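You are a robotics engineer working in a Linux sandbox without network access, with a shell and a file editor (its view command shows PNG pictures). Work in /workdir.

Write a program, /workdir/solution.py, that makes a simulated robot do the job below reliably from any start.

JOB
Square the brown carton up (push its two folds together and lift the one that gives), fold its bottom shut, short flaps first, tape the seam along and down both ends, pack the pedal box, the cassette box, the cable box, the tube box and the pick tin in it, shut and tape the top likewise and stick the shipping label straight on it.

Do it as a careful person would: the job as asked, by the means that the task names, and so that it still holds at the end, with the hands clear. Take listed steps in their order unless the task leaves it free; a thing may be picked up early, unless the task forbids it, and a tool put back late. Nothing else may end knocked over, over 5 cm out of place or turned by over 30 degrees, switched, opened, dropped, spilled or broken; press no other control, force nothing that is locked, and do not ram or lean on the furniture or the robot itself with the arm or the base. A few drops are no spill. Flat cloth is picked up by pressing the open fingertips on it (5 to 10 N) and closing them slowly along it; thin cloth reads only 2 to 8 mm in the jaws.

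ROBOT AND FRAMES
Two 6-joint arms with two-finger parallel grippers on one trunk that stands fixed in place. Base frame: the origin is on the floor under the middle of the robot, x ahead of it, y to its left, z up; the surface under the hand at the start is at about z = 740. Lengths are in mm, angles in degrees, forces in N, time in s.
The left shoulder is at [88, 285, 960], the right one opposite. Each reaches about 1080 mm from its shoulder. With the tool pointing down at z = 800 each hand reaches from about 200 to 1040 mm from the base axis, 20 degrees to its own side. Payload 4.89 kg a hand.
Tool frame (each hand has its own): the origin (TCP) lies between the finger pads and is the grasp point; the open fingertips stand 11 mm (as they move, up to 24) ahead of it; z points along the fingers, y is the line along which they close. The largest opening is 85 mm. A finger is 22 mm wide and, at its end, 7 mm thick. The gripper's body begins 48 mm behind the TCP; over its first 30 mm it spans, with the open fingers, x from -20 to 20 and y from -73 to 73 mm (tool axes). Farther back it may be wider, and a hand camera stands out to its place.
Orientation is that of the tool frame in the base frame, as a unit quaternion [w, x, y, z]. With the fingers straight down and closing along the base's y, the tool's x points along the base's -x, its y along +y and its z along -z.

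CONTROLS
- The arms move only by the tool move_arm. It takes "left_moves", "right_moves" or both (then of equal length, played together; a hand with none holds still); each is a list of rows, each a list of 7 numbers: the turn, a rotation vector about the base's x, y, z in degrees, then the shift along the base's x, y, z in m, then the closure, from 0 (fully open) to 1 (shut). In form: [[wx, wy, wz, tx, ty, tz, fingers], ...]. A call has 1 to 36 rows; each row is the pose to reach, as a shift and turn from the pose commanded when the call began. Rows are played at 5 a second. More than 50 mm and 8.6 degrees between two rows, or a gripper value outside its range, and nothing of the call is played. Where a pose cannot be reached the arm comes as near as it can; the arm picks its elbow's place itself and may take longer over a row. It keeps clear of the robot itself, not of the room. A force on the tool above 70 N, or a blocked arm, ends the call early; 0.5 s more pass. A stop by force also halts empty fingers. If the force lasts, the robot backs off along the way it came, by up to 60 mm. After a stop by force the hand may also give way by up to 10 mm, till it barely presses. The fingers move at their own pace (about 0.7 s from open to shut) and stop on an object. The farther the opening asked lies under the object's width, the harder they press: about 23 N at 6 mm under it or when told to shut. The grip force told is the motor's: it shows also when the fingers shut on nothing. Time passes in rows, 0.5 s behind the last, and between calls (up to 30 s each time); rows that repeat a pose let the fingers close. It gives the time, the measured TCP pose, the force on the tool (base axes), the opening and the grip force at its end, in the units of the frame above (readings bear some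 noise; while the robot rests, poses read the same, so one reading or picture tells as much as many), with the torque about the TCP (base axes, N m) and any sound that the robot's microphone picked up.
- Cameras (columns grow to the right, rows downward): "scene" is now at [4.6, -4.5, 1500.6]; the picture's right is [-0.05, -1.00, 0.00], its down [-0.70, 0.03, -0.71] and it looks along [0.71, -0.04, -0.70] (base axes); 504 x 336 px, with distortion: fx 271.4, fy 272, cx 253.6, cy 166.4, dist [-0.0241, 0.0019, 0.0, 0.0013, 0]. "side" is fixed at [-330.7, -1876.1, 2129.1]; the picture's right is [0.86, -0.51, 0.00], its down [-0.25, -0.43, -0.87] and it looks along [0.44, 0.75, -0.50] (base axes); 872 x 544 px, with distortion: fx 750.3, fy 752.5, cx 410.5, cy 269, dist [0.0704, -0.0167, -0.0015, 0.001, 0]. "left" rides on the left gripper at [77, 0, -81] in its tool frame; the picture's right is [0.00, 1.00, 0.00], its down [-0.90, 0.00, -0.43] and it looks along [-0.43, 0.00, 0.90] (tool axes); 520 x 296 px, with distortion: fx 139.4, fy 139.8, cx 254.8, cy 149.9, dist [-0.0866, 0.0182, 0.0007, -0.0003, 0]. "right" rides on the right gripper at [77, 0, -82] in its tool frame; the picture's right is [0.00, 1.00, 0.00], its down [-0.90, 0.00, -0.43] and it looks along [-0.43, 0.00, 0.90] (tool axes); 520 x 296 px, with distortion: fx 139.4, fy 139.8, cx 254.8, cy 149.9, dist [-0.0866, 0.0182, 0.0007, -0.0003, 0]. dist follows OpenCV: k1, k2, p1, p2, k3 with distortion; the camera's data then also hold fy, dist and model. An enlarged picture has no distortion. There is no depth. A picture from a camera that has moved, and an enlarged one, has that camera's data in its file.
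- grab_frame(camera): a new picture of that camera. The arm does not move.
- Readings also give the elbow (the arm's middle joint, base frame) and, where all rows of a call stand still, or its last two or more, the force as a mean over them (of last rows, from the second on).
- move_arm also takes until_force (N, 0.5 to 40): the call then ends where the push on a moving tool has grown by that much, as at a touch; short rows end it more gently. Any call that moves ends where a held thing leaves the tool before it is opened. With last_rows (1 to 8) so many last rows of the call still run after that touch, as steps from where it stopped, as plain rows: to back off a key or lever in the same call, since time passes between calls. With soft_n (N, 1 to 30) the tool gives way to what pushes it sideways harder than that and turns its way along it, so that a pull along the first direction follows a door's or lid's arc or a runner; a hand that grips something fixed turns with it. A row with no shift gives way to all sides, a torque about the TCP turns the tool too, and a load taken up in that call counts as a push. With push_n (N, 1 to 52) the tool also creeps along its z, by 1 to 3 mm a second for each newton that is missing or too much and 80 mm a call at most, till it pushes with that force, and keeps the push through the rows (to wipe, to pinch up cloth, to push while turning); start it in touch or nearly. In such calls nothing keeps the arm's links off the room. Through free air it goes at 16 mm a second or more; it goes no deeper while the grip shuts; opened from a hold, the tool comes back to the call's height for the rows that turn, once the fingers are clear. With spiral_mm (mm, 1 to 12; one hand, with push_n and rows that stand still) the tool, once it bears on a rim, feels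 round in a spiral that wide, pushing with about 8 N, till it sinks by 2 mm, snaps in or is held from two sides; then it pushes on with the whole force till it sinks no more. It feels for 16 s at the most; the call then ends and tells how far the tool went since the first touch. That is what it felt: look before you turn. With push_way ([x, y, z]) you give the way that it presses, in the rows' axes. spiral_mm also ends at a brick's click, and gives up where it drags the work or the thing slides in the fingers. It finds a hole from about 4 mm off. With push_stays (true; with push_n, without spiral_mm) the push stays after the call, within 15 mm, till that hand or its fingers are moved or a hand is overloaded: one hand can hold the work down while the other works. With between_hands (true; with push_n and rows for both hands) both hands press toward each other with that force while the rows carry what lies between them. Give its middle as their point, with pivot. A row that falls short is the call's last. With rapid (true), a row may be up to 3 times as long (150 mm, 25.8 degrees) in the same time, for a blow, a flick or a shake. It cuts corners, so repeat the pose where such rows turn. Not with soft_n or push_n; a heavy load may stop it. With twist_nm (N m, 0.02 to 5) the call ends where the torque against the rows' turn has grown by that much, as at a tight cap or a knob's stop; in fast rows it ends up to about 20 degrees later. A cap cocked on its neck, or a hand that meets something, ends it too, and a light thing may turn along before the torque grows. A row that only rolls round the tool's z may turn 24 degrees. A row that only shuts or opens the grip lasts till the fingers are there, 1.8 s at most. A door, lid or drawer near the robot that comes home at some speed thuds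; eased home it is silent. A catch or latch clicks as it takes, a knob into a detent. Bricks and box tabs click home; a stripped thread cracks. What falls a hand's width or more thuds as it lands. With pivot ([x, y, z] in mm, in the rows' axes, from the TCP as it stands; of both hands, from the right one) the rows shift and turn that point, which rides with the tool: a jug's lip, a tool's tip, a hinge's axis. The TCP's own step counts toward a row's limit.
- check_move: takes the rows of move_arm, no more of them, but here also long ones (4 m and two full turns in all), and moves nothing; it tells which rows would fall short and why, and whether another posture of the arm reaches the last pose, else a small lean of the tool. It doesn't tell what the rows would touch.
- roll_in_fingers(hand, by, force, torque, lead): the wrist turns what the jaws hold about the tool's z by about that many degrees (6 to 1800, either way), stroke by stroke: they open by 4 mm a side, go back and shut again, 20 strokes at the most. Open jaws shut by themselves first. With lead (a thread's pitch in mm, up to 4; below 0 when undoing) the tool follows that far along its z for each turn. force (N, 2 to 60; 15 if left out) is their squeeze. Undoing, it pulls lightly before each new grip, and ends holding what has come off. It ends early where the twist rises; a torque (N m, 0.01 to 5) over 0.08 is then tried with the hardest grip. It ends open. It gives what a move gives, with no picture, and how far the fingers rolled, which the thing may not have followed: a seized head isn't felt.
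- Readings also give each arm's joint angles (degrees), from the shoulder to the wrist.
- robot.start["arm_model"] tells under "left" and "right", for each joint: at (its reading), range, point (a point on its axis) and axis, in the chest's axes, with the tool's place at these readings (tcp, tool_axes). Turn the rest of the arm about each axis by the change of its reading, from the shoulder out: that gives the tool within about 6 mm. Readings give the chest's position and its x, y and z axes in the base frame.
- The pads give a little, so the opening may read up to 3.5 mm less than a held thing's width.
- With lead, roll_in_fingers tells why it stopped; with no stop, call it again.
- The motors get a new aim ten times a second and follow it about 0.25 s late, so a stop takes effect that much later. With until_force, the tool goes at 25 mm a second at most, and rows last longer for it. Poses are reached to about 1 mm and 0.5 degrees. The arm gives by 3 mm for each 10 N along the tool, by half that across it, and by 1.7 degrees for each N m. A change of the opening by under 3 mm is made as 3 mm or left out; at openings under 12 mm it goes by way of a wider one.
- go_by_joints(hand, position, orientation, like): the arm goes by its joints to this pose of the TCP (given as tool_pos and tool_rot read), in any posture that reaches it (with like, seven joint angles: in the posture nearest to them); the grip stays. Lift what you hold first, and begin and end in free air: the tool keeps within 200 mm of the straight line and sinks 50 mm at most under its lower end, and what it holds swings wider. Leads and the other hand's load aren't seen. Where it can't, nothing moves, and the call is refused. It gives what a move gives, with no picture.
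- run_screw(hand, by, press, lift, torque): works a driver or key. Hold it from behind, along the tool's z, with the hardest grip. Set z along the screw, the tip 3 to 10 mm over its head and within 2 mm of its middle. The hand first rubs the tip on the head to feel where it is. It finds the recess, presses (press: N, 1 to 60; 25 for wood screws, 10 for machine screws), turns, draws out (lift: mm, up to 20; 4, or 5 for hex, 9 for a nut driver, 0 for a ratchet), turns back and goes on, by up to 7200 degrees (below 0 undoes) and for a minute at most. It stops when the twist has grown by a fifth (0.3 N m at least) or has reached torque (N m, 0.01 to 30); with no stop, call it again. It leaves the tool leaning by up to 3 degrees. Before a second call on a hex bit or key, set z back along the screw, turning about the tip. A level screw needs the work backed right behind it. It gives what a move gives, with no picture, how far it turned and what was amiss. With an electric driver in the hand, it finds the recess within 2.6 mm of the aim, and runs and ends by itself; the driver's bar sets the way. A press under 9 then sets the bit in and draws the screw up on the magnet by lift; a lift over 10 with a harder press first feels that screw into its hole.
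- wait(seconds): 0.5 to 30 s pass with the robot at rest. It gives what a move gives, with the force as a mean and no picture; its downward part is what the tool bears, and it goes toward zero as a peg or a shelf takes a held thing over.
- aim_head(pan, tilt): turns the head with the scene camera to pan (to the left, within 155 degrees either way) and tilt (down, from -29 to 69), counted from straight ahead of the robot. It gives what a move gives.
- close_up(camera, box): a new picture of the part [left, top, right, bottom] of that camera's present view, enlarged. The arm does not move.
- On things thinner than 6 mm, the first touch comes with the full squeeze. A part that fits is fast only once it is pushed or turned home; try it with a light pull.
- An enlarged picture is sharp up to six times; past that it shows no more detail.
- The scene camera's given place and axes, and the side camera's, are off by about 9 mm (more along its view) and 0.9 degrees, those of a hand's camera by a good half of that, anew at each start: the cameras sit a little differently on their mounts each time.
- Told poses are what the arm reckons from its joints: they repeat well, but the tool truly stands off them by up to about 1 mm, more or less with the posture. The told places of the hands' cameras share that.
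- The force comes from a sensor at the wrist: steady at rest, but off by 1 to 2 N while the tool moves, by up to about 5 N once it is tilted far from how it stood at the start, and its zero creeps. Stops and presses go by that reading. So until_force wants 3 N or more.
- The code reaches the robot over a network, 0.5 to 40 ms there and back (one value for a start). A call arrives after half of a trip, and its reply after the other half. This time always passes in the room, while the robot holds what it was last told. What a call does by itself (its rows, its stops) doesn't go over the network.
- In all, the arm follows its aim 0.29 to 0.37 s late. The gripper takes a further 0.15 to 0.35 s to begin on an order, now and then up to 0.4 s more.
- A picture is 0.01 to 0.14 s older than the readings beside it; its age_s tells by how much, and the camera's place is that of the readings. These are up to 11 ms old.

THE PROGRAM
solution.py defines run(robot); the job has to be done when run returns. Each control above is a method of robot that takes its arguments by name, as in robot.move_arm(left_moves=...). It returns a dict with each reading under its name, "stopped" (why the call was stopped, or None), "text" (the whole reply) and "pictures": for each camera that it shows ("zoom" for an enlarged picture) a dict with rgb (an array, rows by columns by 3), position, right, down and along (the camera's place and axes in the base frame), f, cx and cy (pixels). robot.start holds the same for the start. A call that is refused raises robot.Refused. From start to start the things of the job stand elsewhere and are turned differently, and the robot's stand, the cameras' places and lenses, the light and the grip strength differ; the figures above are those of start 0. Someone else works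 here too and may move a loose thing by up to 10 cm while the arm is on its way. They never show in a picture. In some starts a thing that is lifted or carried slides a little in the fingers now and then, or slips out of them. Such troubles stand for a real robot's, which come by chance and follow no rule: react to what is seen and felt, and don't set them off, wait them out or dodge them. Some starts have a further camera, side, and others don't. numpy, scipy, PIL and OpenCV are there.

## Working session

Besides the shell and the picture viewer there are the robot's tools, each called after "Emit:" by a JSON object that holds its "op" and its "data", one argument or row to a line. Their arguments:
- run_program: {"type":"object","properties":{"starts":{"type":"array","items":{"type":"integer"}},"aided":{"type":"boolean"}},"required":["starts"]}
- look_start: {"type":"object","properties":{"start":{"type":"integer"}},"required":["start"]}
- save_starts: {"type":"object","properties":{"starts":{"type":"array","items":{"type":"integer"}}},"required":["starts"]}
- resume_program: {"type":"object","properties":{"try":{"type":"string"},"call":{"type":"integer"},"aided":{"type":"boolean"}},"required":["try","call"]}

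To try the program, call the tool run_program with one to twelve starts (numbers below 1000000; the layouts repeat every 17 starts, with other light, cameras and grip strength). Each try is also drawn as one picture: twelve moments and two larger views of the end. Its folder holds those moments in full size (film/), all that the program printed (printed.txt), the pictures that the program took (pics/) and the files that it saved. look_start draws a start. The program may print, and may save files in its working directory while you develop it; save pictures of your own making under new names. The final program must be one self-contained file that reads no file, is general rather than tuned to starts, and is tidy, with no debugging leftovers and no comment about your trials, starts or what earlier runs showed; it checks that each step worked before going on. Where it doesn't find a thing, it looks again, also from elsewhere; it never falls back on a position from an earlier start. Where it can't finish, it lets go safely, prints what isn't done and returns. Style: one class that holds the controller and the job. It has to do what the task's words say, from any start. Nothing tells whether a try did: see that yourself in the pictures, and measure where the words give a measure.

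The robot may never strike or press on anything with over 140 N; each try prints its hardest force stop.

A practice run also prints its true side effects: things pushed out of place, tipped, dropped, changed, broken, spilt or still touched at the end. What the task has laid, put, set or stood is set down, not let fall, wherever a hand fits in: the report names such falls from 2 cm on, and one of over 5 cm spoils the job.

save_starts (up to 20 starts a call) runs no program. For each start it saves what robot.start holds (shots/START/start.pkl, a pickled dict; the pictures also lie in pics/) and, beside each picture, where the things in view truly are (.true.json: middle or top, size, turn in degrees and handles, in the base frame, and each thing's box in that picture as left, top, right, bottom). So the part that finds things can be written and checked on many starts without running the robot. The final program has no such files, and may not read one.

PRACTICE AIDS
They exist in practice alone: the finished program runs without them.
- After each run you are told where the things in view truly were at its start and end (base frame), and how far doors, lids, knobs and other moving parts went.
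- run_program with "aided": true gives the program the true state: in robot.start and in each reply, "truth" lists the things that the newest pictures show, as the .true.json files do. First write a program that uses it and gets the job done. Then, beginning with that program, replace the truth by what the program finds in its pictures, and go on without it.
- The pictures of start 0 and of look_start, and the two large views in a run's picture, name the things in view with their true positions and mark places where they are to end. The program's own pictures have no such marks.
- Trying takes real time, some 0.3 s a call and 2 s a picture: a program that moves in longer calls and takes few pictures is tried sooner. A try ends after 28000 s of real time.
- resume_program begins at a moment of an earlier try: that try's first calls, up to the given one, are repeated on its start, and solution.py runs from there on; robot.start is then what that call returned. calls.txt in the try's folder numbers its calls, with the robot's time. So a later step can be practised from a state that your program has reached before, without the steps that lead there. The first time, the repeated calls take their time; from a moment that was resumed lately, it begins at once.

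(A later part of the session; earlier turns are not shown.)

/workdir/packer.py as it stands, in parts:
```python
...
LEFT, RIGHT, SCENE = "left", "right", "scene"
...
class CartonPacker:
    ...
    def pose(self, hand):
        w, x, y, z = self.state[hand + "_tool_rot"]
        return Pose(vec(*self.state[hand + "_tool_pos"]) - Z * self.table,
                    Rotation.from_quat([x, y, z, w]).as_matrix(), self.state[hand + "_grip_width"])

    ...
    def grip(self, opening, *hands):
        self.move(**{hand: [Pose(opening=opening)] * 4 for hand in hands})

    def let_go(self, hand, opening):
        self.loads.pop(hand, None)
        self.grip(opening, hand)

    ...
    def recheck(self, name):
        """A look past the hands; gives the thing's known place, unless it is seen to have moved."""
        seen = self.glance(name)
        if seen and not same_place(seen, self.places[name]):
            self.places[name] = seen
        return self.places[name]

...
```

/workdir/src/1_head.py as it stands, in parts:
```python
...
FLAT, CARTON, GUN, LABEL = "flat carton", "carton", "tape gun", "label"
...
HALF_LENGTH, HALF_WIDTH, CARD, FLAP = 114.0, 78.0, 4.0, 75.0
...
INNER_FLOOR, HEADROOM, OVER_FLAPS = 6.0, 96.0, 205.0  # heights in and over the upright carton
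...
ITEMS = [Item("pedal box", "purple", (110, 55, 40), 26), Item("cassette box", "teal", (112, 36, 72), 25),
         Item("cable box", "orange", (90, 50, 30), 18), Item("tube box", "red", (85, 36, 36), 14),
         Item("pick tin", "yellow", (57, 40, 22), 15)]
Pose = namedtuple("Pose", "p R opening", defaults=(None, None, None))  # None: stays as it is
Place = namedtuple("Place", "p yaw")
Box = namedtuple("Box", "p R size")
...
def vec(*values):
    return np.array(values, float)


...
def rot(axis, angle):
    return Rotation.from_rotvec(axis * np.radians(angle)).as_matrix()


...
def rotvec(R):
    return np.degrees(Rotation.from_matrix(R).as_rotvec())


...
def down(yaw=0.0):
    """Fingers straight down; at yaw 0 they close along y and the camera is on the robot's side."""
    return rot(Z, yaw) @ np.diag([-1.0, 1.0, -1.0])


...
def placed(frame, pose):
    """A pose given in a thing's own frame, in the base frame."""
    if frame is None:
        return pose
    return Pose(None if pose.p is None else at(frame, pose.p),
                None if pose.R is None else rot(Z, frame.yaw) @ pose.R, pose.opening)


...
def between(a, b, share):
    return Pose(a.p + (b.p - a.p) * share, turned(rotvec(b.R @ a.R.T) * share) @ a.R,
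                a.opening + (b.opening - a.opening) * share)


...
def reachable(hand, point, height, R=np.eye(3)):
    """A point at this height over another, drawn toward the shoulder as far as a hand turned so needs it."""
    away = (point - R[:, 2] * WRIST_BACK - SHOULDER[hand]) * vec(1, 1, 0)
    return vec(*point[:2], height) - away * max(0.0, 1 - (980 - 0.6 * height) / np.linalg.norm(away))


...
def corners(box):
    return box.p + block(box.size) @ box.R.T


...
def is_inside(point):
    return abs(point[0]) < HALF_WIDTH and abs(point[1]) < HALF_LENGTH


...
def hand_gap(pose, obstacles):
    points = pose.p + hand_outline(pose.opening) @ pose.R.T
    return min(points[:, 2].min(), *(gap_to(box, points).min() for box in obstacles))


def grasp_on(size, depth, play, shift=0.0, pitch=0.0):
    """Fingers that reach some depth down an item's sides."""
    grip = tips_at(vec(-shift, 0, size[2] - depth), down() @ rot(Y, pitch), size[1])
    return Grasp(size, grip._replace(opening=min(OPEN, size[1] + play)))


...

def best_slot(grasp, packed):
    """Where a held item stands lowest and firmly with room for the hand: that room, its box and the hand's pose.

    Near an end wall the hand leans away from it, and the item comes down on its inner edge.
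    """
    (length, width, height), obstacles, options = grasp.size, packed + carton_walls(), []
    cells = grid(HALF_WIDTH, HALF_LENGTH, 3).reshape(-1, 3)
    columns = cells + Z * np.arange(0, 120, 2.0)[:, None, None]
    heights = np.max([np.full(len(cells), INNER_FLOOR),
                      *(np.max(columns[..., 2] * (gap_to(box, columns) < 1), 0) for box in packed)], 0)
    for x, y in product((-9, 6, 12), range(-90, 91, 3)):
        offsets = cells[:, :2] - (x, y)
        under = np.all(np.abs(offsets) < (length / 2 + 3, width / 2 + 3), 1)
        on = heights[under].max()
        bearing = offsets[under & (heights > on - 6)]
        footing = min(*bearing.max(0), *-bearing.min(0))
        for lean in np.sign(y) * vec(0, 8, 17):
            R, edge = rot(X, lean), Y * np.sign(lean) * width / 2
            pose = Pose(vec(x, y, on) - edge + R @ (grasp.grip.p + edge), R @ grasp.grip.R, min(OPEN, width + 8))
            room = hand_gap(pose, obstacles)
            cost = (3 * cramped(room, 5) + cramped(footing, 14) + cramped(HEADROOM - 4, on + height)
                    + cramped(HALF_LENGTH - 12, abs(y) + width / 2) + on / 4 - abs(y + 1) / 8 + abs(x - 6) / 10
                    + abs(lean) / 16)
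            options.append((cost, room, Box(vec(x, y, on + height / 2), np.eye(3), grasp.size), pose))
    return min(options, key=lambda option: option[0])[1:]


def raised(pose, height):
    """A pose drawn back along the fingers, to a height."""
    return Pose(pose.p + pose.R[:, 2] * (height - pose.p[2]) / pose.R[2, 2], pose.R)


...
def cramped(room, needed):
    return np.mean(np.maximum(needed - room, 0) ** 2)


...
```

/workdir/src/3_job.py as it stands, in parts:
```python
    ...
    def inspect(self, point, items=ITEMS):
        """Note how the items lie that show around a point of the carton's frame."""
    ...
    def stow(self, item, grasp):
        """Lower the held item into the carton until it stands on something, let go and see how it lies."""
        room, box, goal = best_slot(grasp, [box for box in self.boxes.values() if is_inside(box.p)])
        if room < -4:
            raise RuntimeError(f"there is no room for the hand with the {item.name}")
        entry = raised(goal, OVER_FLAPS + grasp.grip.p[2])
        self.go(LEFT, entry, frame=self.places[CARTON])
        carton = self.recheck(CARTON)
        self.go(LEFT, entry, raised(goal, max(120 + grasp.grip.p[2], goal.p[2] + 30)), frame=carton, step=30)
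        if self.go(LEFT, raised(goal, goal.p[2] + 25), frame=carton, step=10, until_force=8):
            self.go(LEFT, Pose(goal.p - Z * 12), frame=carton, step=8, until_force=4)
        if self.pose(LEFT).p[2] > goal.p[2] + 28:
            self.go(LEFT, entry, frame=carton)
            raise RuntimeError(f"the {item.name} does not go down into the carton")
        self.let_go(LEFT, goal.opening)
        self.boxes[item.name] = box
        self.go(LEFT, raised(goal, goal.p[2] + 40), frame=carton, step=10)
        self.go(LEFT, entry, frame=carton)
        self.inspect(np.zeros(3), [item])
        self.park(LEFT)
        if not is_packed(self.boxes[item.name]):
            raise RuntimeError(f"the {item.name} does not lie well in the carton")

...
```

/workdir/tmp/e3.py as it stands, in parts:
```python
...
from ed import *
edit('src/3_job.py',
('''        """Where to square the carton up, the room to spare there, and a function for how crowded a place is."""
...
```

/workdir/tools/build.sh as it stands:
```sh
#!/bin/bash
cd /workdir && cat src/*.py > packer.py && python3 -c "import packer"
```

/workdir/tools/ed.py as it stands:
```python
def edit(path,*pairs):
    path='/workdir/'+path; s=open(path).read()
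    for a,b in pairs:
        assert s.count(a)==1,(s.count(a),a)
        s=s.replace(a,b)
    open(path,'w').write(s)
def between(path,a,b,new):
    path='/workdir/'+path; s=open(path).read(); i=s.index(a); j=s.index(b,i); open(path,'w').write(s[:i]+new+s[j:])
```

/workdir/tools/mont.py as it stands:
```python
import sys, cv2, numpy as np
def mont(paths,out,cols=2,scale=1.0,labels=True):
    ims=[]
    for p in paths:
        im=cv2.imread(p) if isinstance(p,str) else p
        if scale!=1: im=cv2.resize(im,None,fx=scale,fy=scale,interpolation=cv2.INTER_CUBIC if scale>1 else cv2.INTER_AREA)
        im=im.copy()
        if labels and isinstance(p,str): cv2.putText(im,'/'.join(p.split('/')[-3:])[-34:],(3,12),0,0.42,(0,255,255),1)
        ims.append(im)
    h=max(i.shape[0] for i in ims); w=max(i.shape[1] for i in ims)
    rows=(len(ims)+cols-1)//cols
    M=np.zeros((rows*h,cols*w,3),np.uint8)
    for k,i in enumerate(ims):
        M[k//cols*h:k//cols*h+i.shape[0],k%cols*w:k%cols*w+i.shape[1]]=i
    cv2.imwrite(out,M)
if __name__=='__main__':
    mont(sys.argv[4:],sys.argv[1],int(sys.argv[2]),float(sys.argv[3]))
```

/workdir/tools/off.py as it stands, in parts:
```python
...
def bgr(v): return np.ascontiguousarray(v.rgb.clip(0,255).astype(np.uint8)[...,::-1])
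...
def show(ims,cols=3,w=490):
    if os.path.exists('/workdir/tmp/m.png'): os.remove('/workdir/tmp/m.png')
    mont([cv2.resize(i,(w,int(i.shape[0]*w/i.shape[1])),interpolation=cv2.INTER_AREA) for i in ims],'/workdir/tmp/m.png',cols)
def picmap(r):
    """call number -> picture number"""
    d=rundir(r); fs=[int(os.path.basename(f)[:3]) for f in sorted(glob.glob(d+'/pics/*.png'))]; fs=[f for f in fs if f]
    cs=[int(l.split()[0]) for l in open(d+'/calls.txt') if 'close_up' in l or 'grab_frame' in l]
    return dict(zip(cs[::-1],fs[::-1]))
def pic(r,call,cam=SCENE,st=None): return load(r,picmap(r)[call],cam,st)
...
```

```bash
cd /workdir && ls runs/096_start67 | head; sed -n 385,400p runs/096_start67/calls.txt | cut -c1-200; cat dev.py; grep -h "SLIP" runs/*/printed.txt | wc -l; grep "SLIP" runs/0*/printed.txt | cut -c1-120
```

```text
calls.txt
film
film.png
notes.txt
pics
printed.txt
solution.py
state0.pkl
state1.pkl
state2.pkl
385 633.4 s move_arm
386 633.4 s close_up
387 633.6 s close_up
388 636.7 s move_arm
389 636.7 s close_up
390 637.8 s move_arm
391 639.8 s move_arm
392 641.7 s move_arm
393 643.6 s move_arm
394 646.7 s move_arm
395 646.7 s close_up
396 648.3 s move_arm
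397 650.4 s move_arm
398 651.4 s move_arm
399 652.7 s move_arm
400 654.6 s move_arm
import time, pickle, traceback
import packer
from packer import *
np.set_printoptions(precision=1, suppress=True, linewidth=220)
def fmt(v):
    if isinstance(v,(float,np.floating)): return f'{v:.2f}' if abs(v)<2 else f'{v:.1f}'
    if isinstance(v,Place): return f'({v.p[0]:.0f},{v.p[1]:.0f},{v.yaw:.1f})'
    if isinstance(v,(tuple,list)): return '('+' '.join(fmt(x) for x in v)+')'
    return str(v)
class Dev(CartonPacker):
    verbose=False
    def __init__(s, robot):
        s.T={}; s.n=0; s.t0=time.time(); s.collect(robot.start); s.fmax=0; super().__init__(robot)
    def collect(s,r):
        for t in r.get('truth') or []: s.T[t['name'].replace('brown carton ','')]=dict(t,stamp=s.n)
    def call(s,control,**a):
        s.n+=1; r=super().call(control,**a); s.collect(r)
        side='left hand' in (r.get('stopped') or '') and 'left the tool' in r['stopped'] and LEFT not in s.loads
        if r.get('stopped') and 'by as much as was asked' not in r['stopped'] and not side: print(f'[{s.n}] STOP',r['stopped'][:150])
        if control=='move_arm' and 'short' in r['text']: print(f'[{s.n}] SHORT',[l[:200] for l in r['text'].split('\n') if 'short' in l])
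        h=[l for l in r['text'].split('\n') if 'heard' in l and 'rip' not in l]
        if h: (s.note if 'snap' in h[0] else s.log)(h[0][:80])
        if r.get('stopped') and 'left the tool' in r['stopped'] and s.loads and not side:
            s.log('SLIP',[l.name for l in s.loads.values()],[s.pose(k).p for k in s.loads],'since',r['t']-s.gripped)
        if not s.loads and 't' in r: s.gripped=r['t']
        if s.trace and control=='move_arm': s.snap()
        return r
    trace=None
    def snap(s):
        cam,p,span=s.trace; n=s.n; s.T0=dict(s.T); v=s.look(cam,p,span); cv2.imwrite(f'tr_{n:03d}.png',v.rgb[...,::-1].clip(0,255)); s.n=n
        new={k:t for k,t in s.T.items() if t['stamp']>n}
        t=new.get('inside'); fl=' '.join(f"{k.replace(' flap','').replace('bottom','b').replace('top','t')}={t['now']:.0f}" for k,t in sorted(new.items()) if 'flap' in k and abs(t['now'])>3)
        s.log('F',s.force(LEFT),s.force(RIGHT),t and (vec(*t['top'][:2]),t['yaw']),fl)
        for t in new.values(): t['stamp']=n
    def note(s,*a):
        line=' '.join([f"[{s.n}] t={s.state['t']:.0f}",*map(fmt,a)])
        print(line,file=open('notes.txt','a'))
        if s.verbose and a[0]!='glance': print(line)
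    def log(s,*a): print(f"[{s.n}] t={s.state['t']:.0f}",*map(fmt,a))
    def true(s,k,key='centre'): return vec(*s.T[k][key])-Z*s.table
    def true_flat(s):
        t=s.T['inside']; return Place(vec(*t['top'][:2],0)+rot(Z,t['yaw']+90)@vec(45,-75,0),t['yaw']+90)
    def true_gun(s):
        t=s.T['red tape gun']; return Place(vec(*t['handles'][0])-Z*s.table,t['yaw'])
    def glance(s,name,*a,**k):
        sight=s.sights[name]; fits=[]
        def spy(view,p):
            f=sight.spot(view,p); fits.append(f); return f
        s.sights[name]=sight._replace(spot=spy)
        try: r=super().glance(name,*a,**k)
        finally: s.sights[name]=sight
        s.note('glance',name,*([fits[-1].place,fits[-1].fit] if fits[-1] else []))
        s.misses+=r is None
        if (r is None and s.misses<6 and not (name==LABEL and s.level)) or (name in s.watch): s.log('see' if r else 'MISS',name,*([fits[-1].place,fits[-1].fit] if fits[-1] else []))
        return r
    watch=(); misses=0
    def play(s,first=0,last=99):
        for k,(name,step) in enumerate(s.steps()):
            if first<=k<=last:
                try: step()
                except Exception:
                    s.log('FAILED',k,traceback.format_exc()[-500:]); return False
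                s.note('DONE',k,name,f'real {time.time()-s.t0:.0f}',*([s.wall()] if s.T else []))
                pickle.dump({a:getattr(s,a,None) for a in KEEP},open(f'state{k}.pkl','wb'))
        s.log('ALL DONE'); return True
    def push_folds(s,flat,*a):
        if s.T: s.note('flat err',err(flat,s.true_flat()))
        return super().push_folds(flat,*a)
    def check_grip_on_gun(s):
        g=super().check_grip_on_gun(); s.note('gun grip',s.first_hub,g.p-gun_grip().p,angle_between(g,gun_grip())); return g
    def inspect(s,point,*a):
        old=dict(s.boxes); super().inspect(point,*a)
        for k,b in s.boxes.items():
            if b is not old.get(k): s.note('inspect',k,b.p,b.size,rotvec(b.R))
    def drift(s,place):
        seen=s.glance(CARTON)
        return seen and ((seen.p-place.p)@rot(Z,place.yaw),seen.yaw-place.yaw)
    def calibrate(s):
        super().calibrate(); s.note('mounts',np.concatenate(list(s.mounts.values())))
    def wall(s):
        k=max(('left wall','right wall','back wall'),key=lambda k:s.T.get(k,{'stamp':-1})['stamp']); t=s.T.get(k)
        return t and ('wall',t['now'] if k!='back wall' else 180-t['now'])
    def restore(s,run,k):
        for a,v in pickle.load(open(f'/workdir/runs/{run}/state{k}.pkl','rb')).items(): setattr(s,a,v)
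KEEP='boxes table aim lenses gains mounts places level height hold work_spot turning_spot gun_home'.split()
def err(a,b,period=360): return f"({(a.p-b.p)[0]:.1f},{(a.p-b.p)[1]:.1f},{wrap(a.yaw-b.yaw,period):.1f})"

class Dropper(Dev):
    """emulates slips: drops[name]=share of the way from the tray to the entry (>1: on the way down)"""
    drops={}
    def stow(s,item,grasp):
        if item.name in s.drops:
            share=s.drops.pop(item.name); _,box,goal=best_slot(grasp,[b for b in s.boxes.values() if abs(b.p[0])<78 and abs(b.p[1])<114])
            a=s.aim[LEFT]; e=placed(s.places[CARTON],raised(goal,OVER_FLAPS+grasp.grip.p[2]))._replace(opening=a.opening)
            s.loads.pop(LEFT); way=[between(a,e,k) for k in np.linspace(0,1,12)[1:]]+[e]*3
            k=int(share*11); way=[w._replace(opening=OPEN if i>=k-2 else a.opening) for i,w in enumerate(way)]
            s.go(LEFT,*way); raise RuntimeError('emulated drop of '+item.name)
        super().stow(item,grasp)
    def inspect(s,point,*a):
        n=s.n; super().inspect(point,*a); c=s.places[CARTON]; S=getattr(s,'S',[]); s.S=S; truth={}
        for it in ITEMS:
            t=s.T.get(it.name)
            if t and t['stamp']>n:
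                truth[it.name]=tr=((vec(*t['centre'])-Z*s.table-c.p)@rot(Z,c.yaw),t['size'],round(wrap(t['yaw']-c.yaw,180)),t['tilt'])
                s.note('   true',it.name,*tr)
        S.append((s.n,c,truth)); pickle.dump(S,open('inspections.pkl','wb'))
    def packing(s,items=ITEMS):
        for item in items:
            try: s.attempt(s.pack_item,item,iter([s.pick]+4*[s.retrieve]),tries=4)
            except RuntimeError as e: s.log('FAILED',item.name,e); s.release(LEFT); continue
            b=s.boxes[item.name]; s.log('packed',item.name,b.p,b.size)
15
runs/061_start39/printed.txt:[290] t=483 SLIP {'right': 'tape gun'} ([ 601.7 -341.2  100.4]) since 2.1
runs/061_start42/printed.txt:[163] t=253 SLIP {'right': 'tape gun'} ([515.8 147.2 296.3]) since 47.2
runs/061_start42/printed.txt:[346] t=613 SLIP {'right': 'tape gun'} ([529.1 163.  208.5]) since 52.4
runs/063_start42/printed.txt:[41] t=252 SLIP {'right': 'tape gun'} ([515.9 146.9 297.7]) since 47.5
runs/066_start40/printed.txt:[163] t=251 SLIP (tape gun) ([498.9 141.4 280.2]) since 55.4
runs/066_start40/printed.txt:[238] t=391 SLIP (pedal box) ([719.5  11.9 275.7]) since 6.5
runs/066_start48/printed.txt:[180] t=287 SLIP (tape gun) ([489.9 160.9 274.8]) since 52.2
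runs/066_start48/printed.txt:[245] t=402 SLIP (tape gun) ([ 653.5 -150.4  347.4]) since 58.2
runs/067_start40/printed.txt:[8] t=386 SLIP (pedal box) ([823.9 439.9 163.2]) since 1.40
runs/072_start46/printed.txt:[433] t=701 SLIP (tape gun) ([ 723.6 -258.8   99.8]) since 2.7
runs/072_start49/printed.txt:[297] t=464 SLIP (cable box) ([726.9 392.7 238.4]) since 1.80
runs/092_start51/printed.txt:[235] t=371 SLIP (pedal box) ([741.9  89.9 239. ]) since 5.1
runs/092_start56/printed.txt:[238] t=389 SLIP (pedal box) ([718.  399.9 239.1]) since 1.70
runs/096_start67/printed.txt:[291] t=507 SLIP (cable box) ([742.1 442.4 220.8]) since 1.80
runs/096_start67/printed.txt:[396] t=648 SLIP (pick tin) ([734.8 -25.5 149.9]) since 6.6
```

```bash
cd /workdir && grep -rl "let fall\|not set down" --include=*.txt --include=*.md --include=*.json . 2>/dev/null | head; ls runs/096_start67/film; ls -la runs/ | head -5; ls runs/*.txt 2>/dev/null; cat runs/066_start40/printed.txt | cut -c1-200; cat runs/071_start40/printed.txt | cut -c1-200
```

```text
00_0s.png
01_29s.png
02_60s.png
03_105s.png
04_156s.png
05_221s.png
06_282s.png
07_391s.png
08_539s.png
09_670s.png
10_790s.png
11_926s.png
total 592
drwxr-xr-x 148 agent agent 4096 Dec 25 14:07 .
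drwxr-xr-x  10 agent agent 4096 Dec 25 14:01 ..
drwxr-xr-x   4 agent agent 4096 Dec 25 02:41 002_start0
drwxr-xr-x   4 agent agent 4096 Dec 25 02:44 003_start0
[58] t=38 MISS flat carton (667,-1,20.0) 0.28
[163] STOP stopped in row 2 (left hand): the held thing left the tool; the commanded pose is now the measured one
[163] t=251 SLIP (tape gun) ([498.9 141.4 280.2]) since 55.4
[238] STOP stopped in row 17 (left hand): the held thing left the tool; the commanded pose is now the measured one
[238] t=391 heard: thud
[238] t=391 SLIP (pedal box) ([719.5  11.9 275.7]) since 6.5
Trying again: the pedal box slipped out of the fingers.
[243] t=399 MISS pedal box
[244] t=399 MISS pedal box
[245] t=399 MISS pedal box
[246] t=399 MISS pedal box
[247] t=399 MISS pedal box
[248] t=399 MISS pedal box
[249] t=399 MISS pedal box
[250] t=399 MISS pedal box
[251] t=399 MISS pedal box
[252] t=399 MISS pedal box
[253] t=399 MISS pedal box
[255] t=399 MISS pedal box (681,-475,-1.0) 0.67
[257] t=399 MISS pedal box (683,-480,1.7) 0.67
[258] t=399 MISS pedal box
[260] t=399 MISS pedal box (685,-484,11.8) 0.68
[262] t=399 MISS pedal box (685,-479,0.7) 0.66
[264] t=399 MISS pedal box (683,-480,3.0) 0.67
[268] t=404 MISS pedal box
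[272] t=408 MISS pedal box
[276] t=411 MISS pedal box
[280] t=415 MISS pedal box
Trying again: the pedal box is nowhere to be seen.
[285] t=421 MISS pedal box
[286] t=421 MISS pedal box
[287] t=421 MISS pedal box
[288] t=421 MISS pedal box
[289] t=421 MISS pedal box
[290] t=421 MISS pedal box
[291] t=421 MISS pedal box
[292] t=421 MISS pedal box
[293] t=421 MISS pedal box
[294] t=421 MISS pedal box
[295] t=421 MISS pedal box
[297] t=421 MISS pedal box (681,-480,4.5) 0.67
[299] t=421 MISS pedal box (682,-478,1.2) 0.67
[300] t=421 MISS pedal box
[302] t=421 MISS pedal box (684,-480,2.2) 0.66
[304] t=421 MISS pedal box (682,-480,4.1) 0.67
[306] t=421 MISS pedal box (681,-482,7.8) 0.66
[310] t=427 MISS pedal box
[314] t=431 MISS pedal box
[318] t=434 MISS pedal box
[322] t=437 MISS pedal box
Trying again: the pedal box is nowhere to be seen.
[327] t=443 MISS pedal box
[328] t=443 MISS pedal box
[329] t=443 MISS pedal box
[330] t=443 MISS pedal box
[331] t=443 MISS pedal box
[332] t=443 MISS pedal box
[333] t=443 MISS pedal box
[334] t=443 MISS pedal box
[335] t=443 MISS pedal box
[336] t=443 MISS pedal box
[337] t=443 MISS pedal box
[339] t=443 MISS pedal box (685,-486,9.9) 0.66
[341] t=443 MISS pedal box (684,-481,1.6) 0.66
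[342] t=443 MISS pedal box
[344] t=443 MISS pedal box (683,-477,0.3) 0.66
[346] t=443 MISS pedal box (684,-479,2.8) 0.66
[348] t=443 MISS pedal box (684,-478,-0.1) 0.66
[352] t=448 MISS pedal box
[356] t=452 MISS pedal box
[360] t=455 MISS pedal box
[364] t=459 MISS pedal box
Trying again: the pedal box is nowhere to be seen.
[369] t=464 MISS pedal box
[370] t=464 MISS pedal box
[371] t=464 MISS pedal box
[372] t=464 MISS pedal box
[373] t=464 MISS pedal box
[374] t=464 MISS pedal box
[375] t=464 MISS pedal box
[376] t=464 MISS pedal box
[377] t=464 MISS pedal box
[378] t=464 MISS pedal box
[379] t=464 MISS pedal box
[381] t=464 MISS pedal box (681,-480,5.4) 0.66
[383] t=464 MISS pedal box (684,-486,10.8) 0.66
[384] t=464 MISS pedal box
[386] t=464 MISS pedal box (683,-479,1.4) 0.66
[388] t=464 MISS pedal box (683,-478,3.6) 0.67
[390] t=464 MISS pedal box (680,-477,1.9) 0.66
[394] t=469 MISS pedal box
[398] t=473 MISS pedal box
[402] t=477 MISS pedal box
[406] t=480 MISS pedal box
[406] t=480 FAILED 5 pack_item, item, tries=5)
    ~~~~~~~~~~~~^^^^^^^^^^^^^^^^^^^^^^^^^^^^^^^
  File "/workdir/packer.py", line 764, in attempt
    return step(*arguments)
  File "/workdir/packer.py", line 1424, in pack_item
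    self.pick(item)
    ~~~~~~~~~^^^^^^
  File "/workdir/packer.py", line 1385, in pick
    self.find(item.name)
    ~~~~~~~~~^^^^^^^^^^^
  File "/workdir/packer.py", line 811, in find
    raise RuntimeError(f"the {name} is nowhere to be seen")
RuntimeError: the pedal box is nowhere to be seen

[0] t=376 (705,-15,48.5)
[1] t=376 (704,-15,47.8)
[9] t=392 emulated drop of pedal box
[27] t=420 regrasp [110.  55.  40.] 22 15 [-6.1 14.2 46.3]
[61] t=481 packed pedal box [14.9 56.2 29.5] (110 55 40)
```

```bash
cd /workdir && cat > tmp/v.py <<'EOF'
import sys; sys.path.insert(0,'/workdir/tools')
from off import *
ims=[bgr(pic('096_start67',c)) for c in (389,395,403)]
pm=picmap('096_start67'); print([c for c in pm if 385<c<436][::-1])
ims+=[bgr(pic('096_start67',c,LEFT)) for c in (406,409,412)]
show(ims,3,490)
EOF
python3 tmp/v.py
```

```text
[386, 387, 389, 395, 403, 404, 406, 407, 409, 410, 412, 413, 419, 427, 428, 430, 431, 433, 434]
```

View /workdir/tmp/m.png

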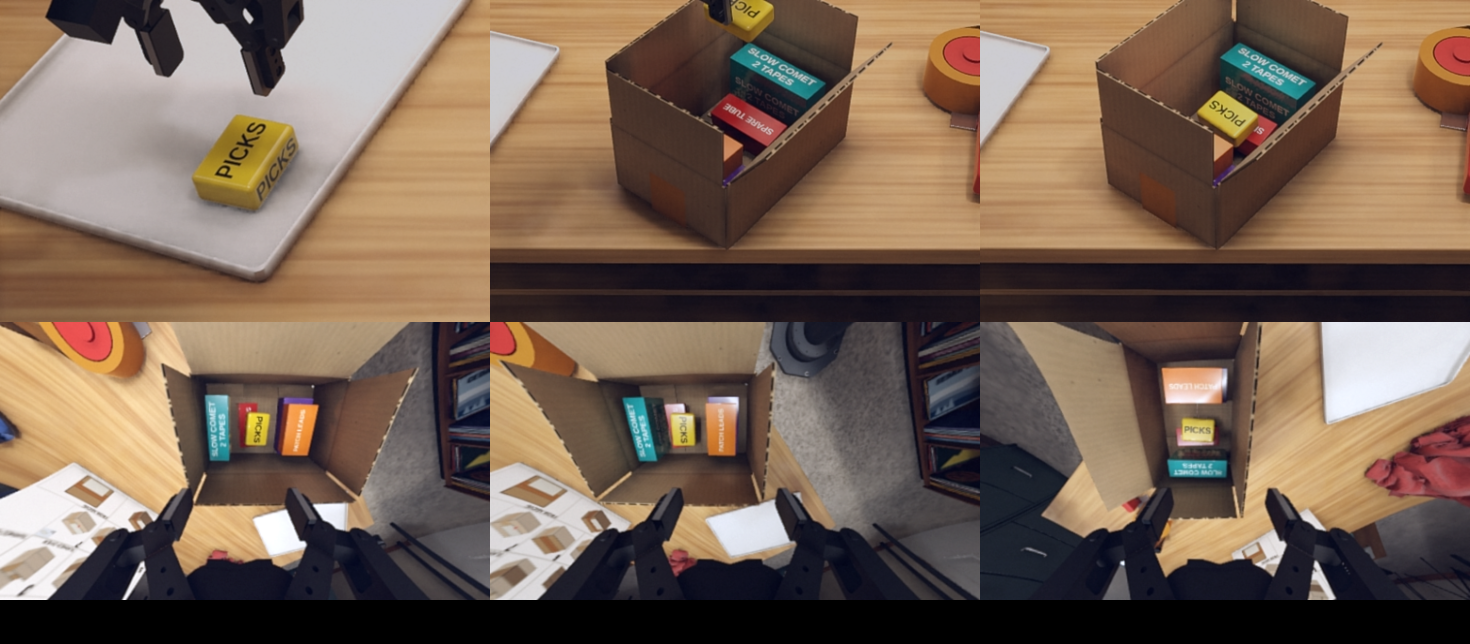

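```bash
cd /workdir; grep -n "inspect\|DONE" runs/096_start69/notes.txt | cut -c1-150 | head -30; sed -n 396,412p runs/096_start69/calls.txt; sed -n 150,182p src/1_head.py; cat > tmp/t.py <<'EOF'
import sys; sys.path.insert(0,'/workdir/tools')
from off import *
B=[Box(vec(5,60,26),np.eye(3),(110,55,40)),Box(vec(4,-79.2,42),np.eye(3),(112,36,72)),Box(vec(4,5.1,24),np.eye(3),(85,36,36)),Box(vec(5.2,63.1,63),np.eye(3),(90,50,30))]
it=ITEMS[4]; g=grasp_on(it.size,it.depth,16)
room,box,goal=best_slot(g,B); print(room,box.p,goal.p,rotvec(goal.R@down().T))
c=Place(vec(710,-16,0),47.9); e=placed(c,raised(goal,OVER_FLAPS+g.grip.p[2])); print(e.p,reachable(LEFT,e.p,e.p[2],e.R))
EOF
python3 tmp/t.py
```

```text
18:[54] t=42 DONE 0 look the table over real 71 (wall 2.0)
29:[102] t=125 DONE 1 square the carton up real 175 (wall 90.2)
35:[122] t=168 DONE 2 fold the bottom shut real 240 (wall 87.4)
47:[193] t=313 DONE 3 tape the bottom real 455 (wall 87.4)
52:[226] t=376 DONE 4 turn the carton upright real 517 (wall 87.6)
59:[263] t=438 inspect pedal box [ 7.4 58.2 26. ] (110 55 40) [ 0.   0.  -0.4]
64:[290] t=476 inspect cassette box [  4.9 -82.   42. ] (112 36 72) [ 0.   0.  -0.8]
69:[316] t=510 inspect pedal box [ 6.  63.2 26. ] (110 55 40) [0. 0. 1.]
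70:[316] t=510 inspect cassette box [  3.8 -79.1  42. ] (112 36 72) [ 0.   0.  -0.6]
71:[325] t=518 inspect pedal box [ 6.9 63.8 28.9] (110 55 40) [0.  0.  0.6]
72:[334] t=528 inspect cable box [368.1 256.3  15.7] (90 50 30) [ 0.   0.  45.8]
73:[334] t=528 inspect tube box [340.2 127.3  21.6] (85 36 36) [  0.    0.  -50.5]
74:[334] t=528 inspect pick tin [252.5 238.5  16.5] (57 40 22) [  0.    0.  135.9]
75:[343] t=538 inspect cable box [367.3 256.1  15.7] (90 50 30) [ 0.   0.  45.5]
76:[343] t=538 inspect tube box [338.4 128.5  21.6] (85 36 36) [  0.    0.  -50.3]
77:[343] t=538 inspect pick tin [252.1 237.9  16.5] (57 40 22) [  0.    0.  135.8]
79:[364] t=572 inspect cable box [ 4.9 61.4 63. ] [90. 50. 30.] [0.  0.  0.4]
84:[391] t=609 inspect tube box [ 4.   5.1 24. ] (85 36 36) [ 0.   0.  -0.4]
90:[428] t=659 inspect cassette box [  4.  -79.2  42. ] (112 36 72) [ 0.   0.  -0.6]
91:[428] t=659 inspect tube box [ 4.2  5.1 24. ] (85 36 36) [ 0.   0.  -0.2]
92:[428] t=659 inspect cable box [ 5.2 63.1 63. ] [90. 50. 30.] [0.  0.  0.5]
93:[437] t=667 inspect pick tin [304.8 408.4  21.1] (57 40 22) [  0.    0.  -32.1]
94:[446] t=677 inspect pick tin [303.  408.1  21.1] (57 40 22) [  0.    0.  -32.7]
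96:[467] t=710 inspect pick tin [ 9.6  0.6 53. ] [57. 40. 22.] [0.  0.  2.1]
97:[469] t=715 DONE 5 pack the five things real 855 (wall 87.5)
103:[489] t=761 DONE 6 fold the top shut real 912 (wall 87.6)
115:[562] t=903 DONE 7 tape the top real 1110 (wall 87.5)
122:[597] t=970 DONE 8 stick the label on real 1189 (wall 87.5)
396 616.5 s move_arm
397 616.5 s close_up
398 617.5 s move_arm
399 619.3 s move_arm
400 621.4 s move_arm
401 623.3 s move_arm
402 626.5 s move_arm
403 628.4 s move_arm
404 629.2 s move_arm
405 630.5 s move_arm
406 631.3 s move_arm
407 632.2 s move_arm
408 636.1 s move_arm
409 636.1 s close_up
410 636.2 s close_up
411 639.9 s move_arm
412 641.7 s move_arm
    return distance(a, b) < 7 and abs(wrap(a.yaw - b.yaw, 180)) < 4


def reachable(hand, point, height, R=np.eye(3)):
    """A point at this height over another, drawn toward the shoulder as far as a hand turned so needs it."""
    away = (point - R[:, 2] * WRIST_BACK - SHOULDER[hand]) * vec(1, 1, 0)
    return vec(*point[:2], height) - away * max(0.0, 1 - (980 - 0.6 * height) / np.linalg.norm(away))


def search_areas(first):
    """Points all over the table, beginning at some y."""
    offsets = [vec(x, y, 0) for x in (0, -120, 120) for y in range(-500, 501, 250)]
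    return [MIDDLE + offset for offset in sorted(offsets, key=lambda offset: np.linalg.norm(offset - Y * first))]


def tip_reach(opening):
    """How far the fingertips stand ahead of the TCP."""
    return np.sqrt(57.5 ** 2 - (opening / 2 - 5.7) ** 2) - 33


def tips_at(point, R, opening=0.0, offset=(0.0, 0.0)):
    """The pose with the middle of the fingertips, or a spot beside it, at a point."""
    return Pose(point - R @ vec(*offset, tip_reach(opening)), R, opening)


def touching(point, normal, R, opening=0.0):
    """The pose whose foremost fingertip corner lies in the plane through the point."""
    foremost = 11 * abs(normal @ R[:, 0]) + (opening / 2 + 7) * abs(normal @ R[:, 1])
    return tips_at(point - normal * foremost, R, opening)


def block(size, middle=(0, 0, 0)):
    return np.array(list(product((-0.5, 0.5), repeat=3))) * size + middle
5.863132066447854 [ 6.  3. 53.] [ 6.  -1.3 74.2] [8. 0. 0.]
[731.7 -27.6 234.7] [730.6 -26.8 234.7]
```

```bash
cd /workdir && cat > tmp/e.py <<'EOF'
import sys; sys.path.insert(0,'/workdir/tools')
from ed import *
edit('src/1_head.py',
('def best_slot(grasp, packed):','def best_slot(grasp, packed, carton):'),
('''            room = hand_gap(pose, obstacles)
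            cost = (3 * cramped(room, 5) + cramped(footing, 14) + cramped(HEADROOM - 4, on + height)
                    + cramped(HALF_LENGTH - 12, abs(y) + width / 2) + on / 4 - abs(y + 1) / 8 + abs(x - 6) / 10
                    + abs(lean) / 16)
''','''            room, entry = hand_gap(pose, obstacles), placed(carton, raised(pose, OVER_FLAPS + grasp.grip.p[2]))
            stretch = np.linalg.norm(entry.p - reachable(LEFT, entry.p, entry.p[2], entry.R))
            cost = (3 * cramped(room, 5) + cramped(footing, 14) + cramped(HEADROOM - 4, on + height)
                    + cramped(HALF_LENGTH - 12, abs(y) + width / 2) + cramped(25, stretch) + on / 4 - abs(y + 1) / 8
                    + abs(x - 6) / 10 + abs(lean) / 16)
'''))
EOF
python3 tmp/e.py && sh tools/build.sh; grep -n -A3 "^def cramped" src/1_head.py; cat tools/dry.py | head -80; cat > tmp/t.py <<'EOF'
import sys; sys.path.insert(0,'/workdir/tools')
from off import *
for c in (Place(vec(710,-16,0),47.9),Place(vec(722,-19,0),50),Place(vec(735,-30,0),50)):
  for order in (range(5),):
    B=[]
    for k in order:
        it=ITEMS[k]; g=grasp_on(it.size,it.depth,16)
        room,box,goal=best_slot(g,B,c); B.append(box)
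        e=placed(c,raised(goal,OVER_FLAPS+g.grip.p[2])); print(it.name,'room %.1f'%room,box.p,rotvec(goal.R@down().T),e.p,np.linalg.norm(e.p-reachable(LEFT,e.p,e.p[2],e.R)).round())
c=Place(vec(710,-16,0),47.9)
for lean in (0,8,17):
    R=rot(X,lean); edge=Y*20; pose=Pose(vec(6,3,42)-edge+R@(g.grip.p+edge),R@g.grip.R); e=placed(c,raised(pose,OVER_FLAPS+g.grip.p[2])); print(lean,e.p,np.linalg.norm(e.p-reachable(LEFT,e.p,e.p[2],e.R)).round())
EOF
python3 tmp/t.py
```

```text
886:def cramped(room, needed):
887-    return np.mean(np.maximum(needed - room, 0) ** 2)
888-
889-
import sys,io,contextlib,traceback; sys.path[:0]=['/workdir','/workdir/tools']
import kin, packer
from packer import *
from layouts import truth
np.set_printoptions(precision=0,suppress=True,linewidth=200)
packer.spot_box=lambda v,n,*a: Found(n,1); packer.tape_cover=lambda *a:1; packer.hub_offset=lambda *a: np.zeros(4); packer.spot_block=lambda *a: Found(Place(vec(0,0,0),140),1); packer.coloured=lambda *a: np.ones((30,30),bool)
packer.spot_in_space=lambda *a: None
import warnings; warnings.simplefilter('ignore')
def gun_gap(gun,pts):
    l=(pts-gun.p)@rot(Z,gun.yaw); r=np.hypot(*(l[:,:2]-GUN_HUB[:2]).T)-53; z=np.abs(l[:,2])-29
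    return min((np.hypot(r.clip(0),z.clip(0))+np.maximum(r,z).clip(None,0)).min(),*(gap_to(Box(vec(*c),np.eye(3),b),l).min() for c,b in(((8,0,0),(135,20,32)),((205,-15,0),(80,60,56)))))
class Fk(kin.Fake):
    stage=''; Refused=KeyError
    def __init__(s): s.bad={}; super().__init__()
    def reply(s):
        r=super().reply(); r['text']='heard: snap'; return r
    def flag(s,k,v):
        k=(s.stage,k); s.bad[k]=min(s.bad.get(k,999),round(v))
    def trace(s,h,rows):
        p0,R0=s.pose[h]; q=s.q[h].copy(); out=[]; A=kin.ARM[h]
        for r in rows:
            p=p0+vec(*r[3:6])*1000; R=turned(r[:3])@R0; q,e,m=A.follow([(p,R)],q)[0]; q[2]=max(q[2],3); out.append((q.copy(),e,m))
            if p[2]<1160: s.room(h,p-Z*740,R,85*(1-r[6]))
        return out,(p,R)
    def room(s,h,p,R,op):
        d=s.d; pts=p+hand_outline(round(op/5)*5)@R.T; gaps={}
        if not(h==RIGHT and s.fn&{'turn_gun','take_gun','run_tape','put_back','return_gun'}): gaps['gun']=gun_gap(d.places[GUN],pts)
        if 'take_label' not in s.fn: L=d.places[LABEL]; gaps['feeder']=gap_to(Box(L.p-Z*37,rot(Z,L.yaw),(165,120,76)),pts).min()
        for it in ITEMS:
            if it.name not in d.boxes and it.name!=d.now and 'lift_item' not in s.fn: P=d.places[it.name]; gaps[it.name]=gap_to(Box(P.p,rot(Z,P.yaw),it.size),pts).min()
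        if h==RIGHT and RIGHT in d.loads and s.fn&{'take_gun','return_gun'} and 'lower_load' not in s.fn:
            g=gun_grip(); hull=np.vstack([block(*GUN_HANDLE),GUN_PLATE,*(c+ring(r)+Z*z for z in(-27,27) for c,r in((GUN_ROLL,53),(GUN_ROLLER,12)))])
            q=p+(hull-g.p)@g.R@R.T; C=d.places[CARTON]; L=d.places[LABEL]; box=Box(C.p+Z*d.height/2,rot(Z,C.yaw),(156,228,d.height))
            gaps.update(g_feeder=gap_to(Box(L.p-Z*37,rot(Z,L.yaw),(165,120,76)),q).min()-20,g_carton=gap_to(box,np.vstack([q,pts])).min()-10)
        for k,v in gaps.items():
            if v<10: s.flag(h[0]+' '+k,v)
    def move_arm(s,**a):
        tr={}; fn=[f.name for f in traceback.extract_stack() if f.filename.endswith('packer.py') and f.name not in('move','send','go','call','<lambda>','grip','approach','carry')]; s.stage='/'.join(fn[-2:]); s.fn=set(fn)
        for h in SIDE:
            rows=a.get(h+'_moves')
            if not rows: continue
            tr[h],s.pose[h]=s.trace(h,rows); n=len(rows); s.q[h]=tr[h][-1][0]; s.g[h]=max(rows[-1][6],0)
            for q,e,m in tr[h]:
                if e>1: s.flag(h[0]+' reach',-e)
                if m.min()<2.5: s.flag(f'{h[0]} j{m.argmin()+1}',m.min())
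                if abs(q[4])<12 or abs(q[4])>168: s.flag(h[0]+' sing',min(abs(q[4]),180-abs(q[4])))
                low=kin.ARM[h].fk(q)[2][3:,2].min()
                if low<822: s.flag(h[0]+' low',low)
        for i in range(0,n,2):
            C=[kin.caps(h,tr[h][i][0] if h in tr else s.q[h]) for h in SIDE]
            big=min(kin.gap(C[0][:3],C[1])[0],kin.gap(C[0],C[1][:3])[0])
            if big<35: s.flag('armgap',big)
            g=kin.gap(*C)[0]
            if g<0: s.flag('gap',g)
        s.t+=n/5+.5; return s.reply()
    def aim_head(s,**a): return s.reply()
class Dry(CartonPacker):
    now=None
    def __init__(s,i):
        super().__init__(Fk()); T=s.T=truth(i); s.i=i; s.robot.d=s
        for it in ITEMS: t=T.get(it.name) or T['pedal box']; s.places[it.name]=Place(vec(*t['centre'])-Z*740,t['yaw'])
        t=T['brown carton inside']; s.places[FLAT]=Place(vec(*t['top'][:2],0)+rot(Z,t['yaw']+90)@vec(45,-75,0),wrap(t['yaw']+90))
        t=T.get('red tape gun',dict(handles=[[717,-412,769]],yaw=0)); s.places[GUN]=Place(vec(*t['handles'][0])-Z*740,t['yaw'])
        t=T.get('shipping label',dict(centre=[857,-545,815],yaw=-90)); s.places[LABEL]=Place(vec(*t['centre'])-Z*740,wrap(t['yaw']+90,180))
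    def find(s,n): s.places[n]=s.places[n]._replace(yaw=wrap(s.places[n].yaw)); return s.places[n]
    def glance(s,n,*a): return None if n==LABEL and s.aim[RIGHT].opening==0 else s.places[n]
    def hold_seam(s,u): pass
    def attempt(s,step,*a,**k): return step(*a)
    def bear(s,*a): return 0
    def survey(s): s.park(LEFT,RIGHT)
    def pick(s,item): s.now=item.name; return super().pick(item)
    def squeeze(s): return 9 if s.hold.gap<114 else 0
    def look(s,*a): return View(np.zeros((30,30,3),np.float32),vec(0,0,700),np.eye(3),100,vec(0,0))
    def pose(s,h):
        p=super().pose(h); return p._replace(opening=p.opening+8 if h==LEFT else 20)
    def map_table(s):
        gun,label=s.places[GUN],s.places[LABEL]; discs=[(at(gun,(x,0,0)),14) for x in range(-55,80,15)]+[(at(gun,GUN_HUB),55),(at(gun,GUN_ROLLER),20),(label.p,85)]
        v=View(np.zeros((1000,1000,3)),vec(730,0,10000),np.diag([1.,-1,-1]),10000,vec(500,500)); t=s.T.get('white order tray') or dict(centre=np.mean([s.places[i.name].p for i in ITEMS],0),yaw=s.places['pedal box'].yaw,size=[240,300,12])
        tall=silhouette(v,[at(s.places[it.name],block(it.size)) for it in ITEMS]); tray=silhouette(v,[at(Place(vec(*t['centre'][:2],0),t['yaw']),block(t['size']))])
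        return room_around(v,tall|tray,discs),room_around(v,tall,discs),[548,536,602,550,430,428,492,476,592,592,546,578,586,606,546,602,586][s.i]
pedal box room 5.4 [ 6. 66. 26.] [17.  0.  0.] [717.  -14.3 239.2] 21.0
cassette box room 5.9 [  6. -84.  42.] [-17.   0.   0.] [715.9 -13.2 275.2] 0.0
cable box room 6.9 [ 12. -30.  21.] [-17.   0.   0.] [688.5  19.6 238.2] 0.0
tube box room 7.5 [ 6. 75. 64.] [17.  0.  0.] [704.1  -2.6 250.2] 10.0
pick tin room 6.8 [  6. -30.  47.] [-8.  0.  0.] [715.7 -13.1 234.7] 0.0
pedal box room 5.4 [  6. -66.  26.] [-17.   0.   0.] [722.8 -11.8 239.2] 0.0
cassette box room 4.7 [ 6. 60. 42.] [8. 0. 0.] [708.7  -0.  275.2] 0.0
cable box room 5.0 [  6. -69.  61.] [-17.   0.   0.] [734.6 -21.7 238.2] 0.0
tube box room -1.1 [ 6. -3. 24.] [0. 0. 0.] [728.2 -16.3 250.2] 0.0
pick tin room 6.7 [ 6. -3. 53.] [0. 0. 0.] [728.2 -16.3 234.7] 0.0
pedal box room 5.4 [  6. -66.  26.] [-17.   0.   0.] [735.8 -22.8 239.2] 0.0
cassette box room 4.7 [ 6. 60. 42.] [8. 0. 0.] [721.7 -11.  275.2] 8.0
cable box room 5.0 [  6. -69.  61.] [-17.   0.   0.] [747.6 -32.7 238.2] 0.0
tube box room -1.1 [ 6. -3. 24.] [0. 0. 0.] [741.2 -27.3 250.2] 0.0
pick tin room 6.7 [ 6. -3. 53.] [0. 0. 0.] [741.2 -27.3 234.7] 0.0
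0 [711.8  -9.5 234.7] 0.0
8 [731.7 -27.6 234.7] 1.0
17 [754.8 -48.4 234.7] 69.0
```

```bash
cd /workdir && cat > tmp/e.py <<'EOF'
import sys; sys.path.insert(0,'/workdir/tools')
from ed import *
edit('src/1_head.py',
('def best_slot(grasp, packed, carton):','def best_slot(grasp, packed):'),
('''            room, entry = hand_gap(pose, obstacles), placed(carton, raised(pose, OVER_FLAPS + grasp.grip.p[2]))
            stretch = np.linalg.norm(entry.p - reachable(LEFT, entry.p, entry.p[2], entry.R))
            cost = (3 * cramped(room, 5) + cramped(footing, 14) + cramped(HEADROOM - 4, on + height)
                    + cramped(HALF_LENGTH - 12, abs(y) + width / 2) + cramped(25, stretch) + on / 4 - abs(y + 1) / 8
                    + abs(x - 6) / 10 + abs(lean) / 16)
''','''            room = hand_gap(pose, obstacles)
            cost = (3 * cramped(room, 5) + cramped(footing, 14) + cramped(HEADROOM - 4, on + height)
                    + cramped(HALF_LENGTH - 12, abs(y) + width / 2) + on / 4 - abs(y + 1) / 8 + abs(x - 6) / 10
                    + abs(lean) / 16)
'''))
between('src/3_job.py','        room, box, goal = best_slot(','        self.inspect(np.zeros(3), [item])',
'''        packed = [box for box in self.boxes.values() if is_inside(box.p)]
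        room, box, goal = best_slot(grasp, packed)
        if room < -4:
            raise RuntimeError(f"there is no room for the hand with the {item.name}")
        free = max([corners(box)[:, 2].min() + 35, *(corners(other)[:, 2].max() + 20 for other in packed)])
        entry, inside, low = (raised(goal, height + grasp.grip.p[2]) for height in (OVER_FLAPS, max(130, free), free))
        entry, carton = entry._replace(R=grasp.grip.R), self.recheck(CARTON)
        self.go(LEFT, entry, entry, between(entry, inside, 0.5)._replace(opening=None), inside, low, frame=carton)
        if self.go(LEFT, raised(goal, goal.p[2] + 25), frame=carton, step=10, until_force=8):
            self.go(LEFT, Pose(goal.p - Z * 12), frame=carton, step=8, until_force=4)
        if self.pose(LEFT).p[2] > goal.p[2] + 28:
            self.go(LEFT, inside, entry, frame=carton)
            raise RuntimeError(f"the {item.name} does not go down into the carton")
        self.let_go(LEFT, goal.opening)
        self.boxes[item.name] = box
        self.go(LEFT, raised(goal, goal.p[2] + 40), frame=carton, step=10)
        self.go(LEFT, inside, entry, frame=carton)
''')
EOF
python3 tmp/e.py; cat tools/ed.py; sed -n 144,148p src/1_head.py; grep -n -A24 "def stow" src/3_job.py
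```

```text
def edit(path,*pairs):
    path='/workdir/'+path; s=open(path).read()
    for a,b in pairs:
        assert s.count(a)==1,(s.count(a),a)
        s=s.replace(a,b)
    open(path,'w').write(s)
def between(path,a,b,new):
    path='/workdir/'+path; s=open(path).read(); i=s.index(a); j=s.index(b,i); open(path,'w').write(s[:i]+new+s[j:])
def between(a, b, share):
    return Pose(a.p + (b.p - a.p) * share, turned(rotvec(b.R @ a.R.T) * share) @ a.R,
                a.opening + (b.opening - a.opening) * share)


644:    def stow(self, item, grasp):
645-        """Lower the held item into the carton until it stands on something, let go and see how it lies."""
646-        packed = [box for box in self.boxes.values() if is_inside(box.p)]
647-        room, box, goal = best_slot(grasp, packed)
648-        if room < -4:
649-            raise RuntimeError(f"there is no room for the hand with the {item.name}")
650-        free = max([corners(box)[:, 2].min() + 35, *(corners(other)[:, 2].max() + 20 for other in packed)])
651-        entry, inside, low = (raised(goal, height + grasp.grip.p[2]) for height in (OVER_FLAPS, max(130, free), free))
652-        entry, carton = entry._replace(R=grasp.grip.R), self.recheck(CARTON)
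653-        self.go(LEFT, entry, entry, between(entry, inside, 0.5)._replace(opening=None), inside, low, frame=carton)
654-        if self.go(LEFT, raised(goal, goal.p[2] + 25), frame=carton, step=10, until_force=8):
655-            self.go(LEFT, Pose(goal.p - Z * 12), frame=carton, step=8, until_force=4)
656-        if self.pose(LEFT).p[2] > goal.p[2] + 28:
657-            self.go(LEFT, inside, entry, frame=carton)
658-            raise RuntimeError(f"the {item.name} does not go down into the carton")
659-        self.let_go(LEFT, goal.opening)
660-        self.boxes[item.name] = box
661-        self.go(LEFT, raised(goal, goal.p[2] + 40), frame=carton, step=10)
662-        self.go(LEFT, inside, entry, frame=carton)
663-        self.inspect(np.zeros(3), [item])
664-        self.park(LEFT)
665-        if not is_packed(self.boxes[item.name]):
666-            raise RuntimeError(f"the {item.name} does not lie well in the carton")
667-
668-    def pack_item(self, item, ways_to_take):
```

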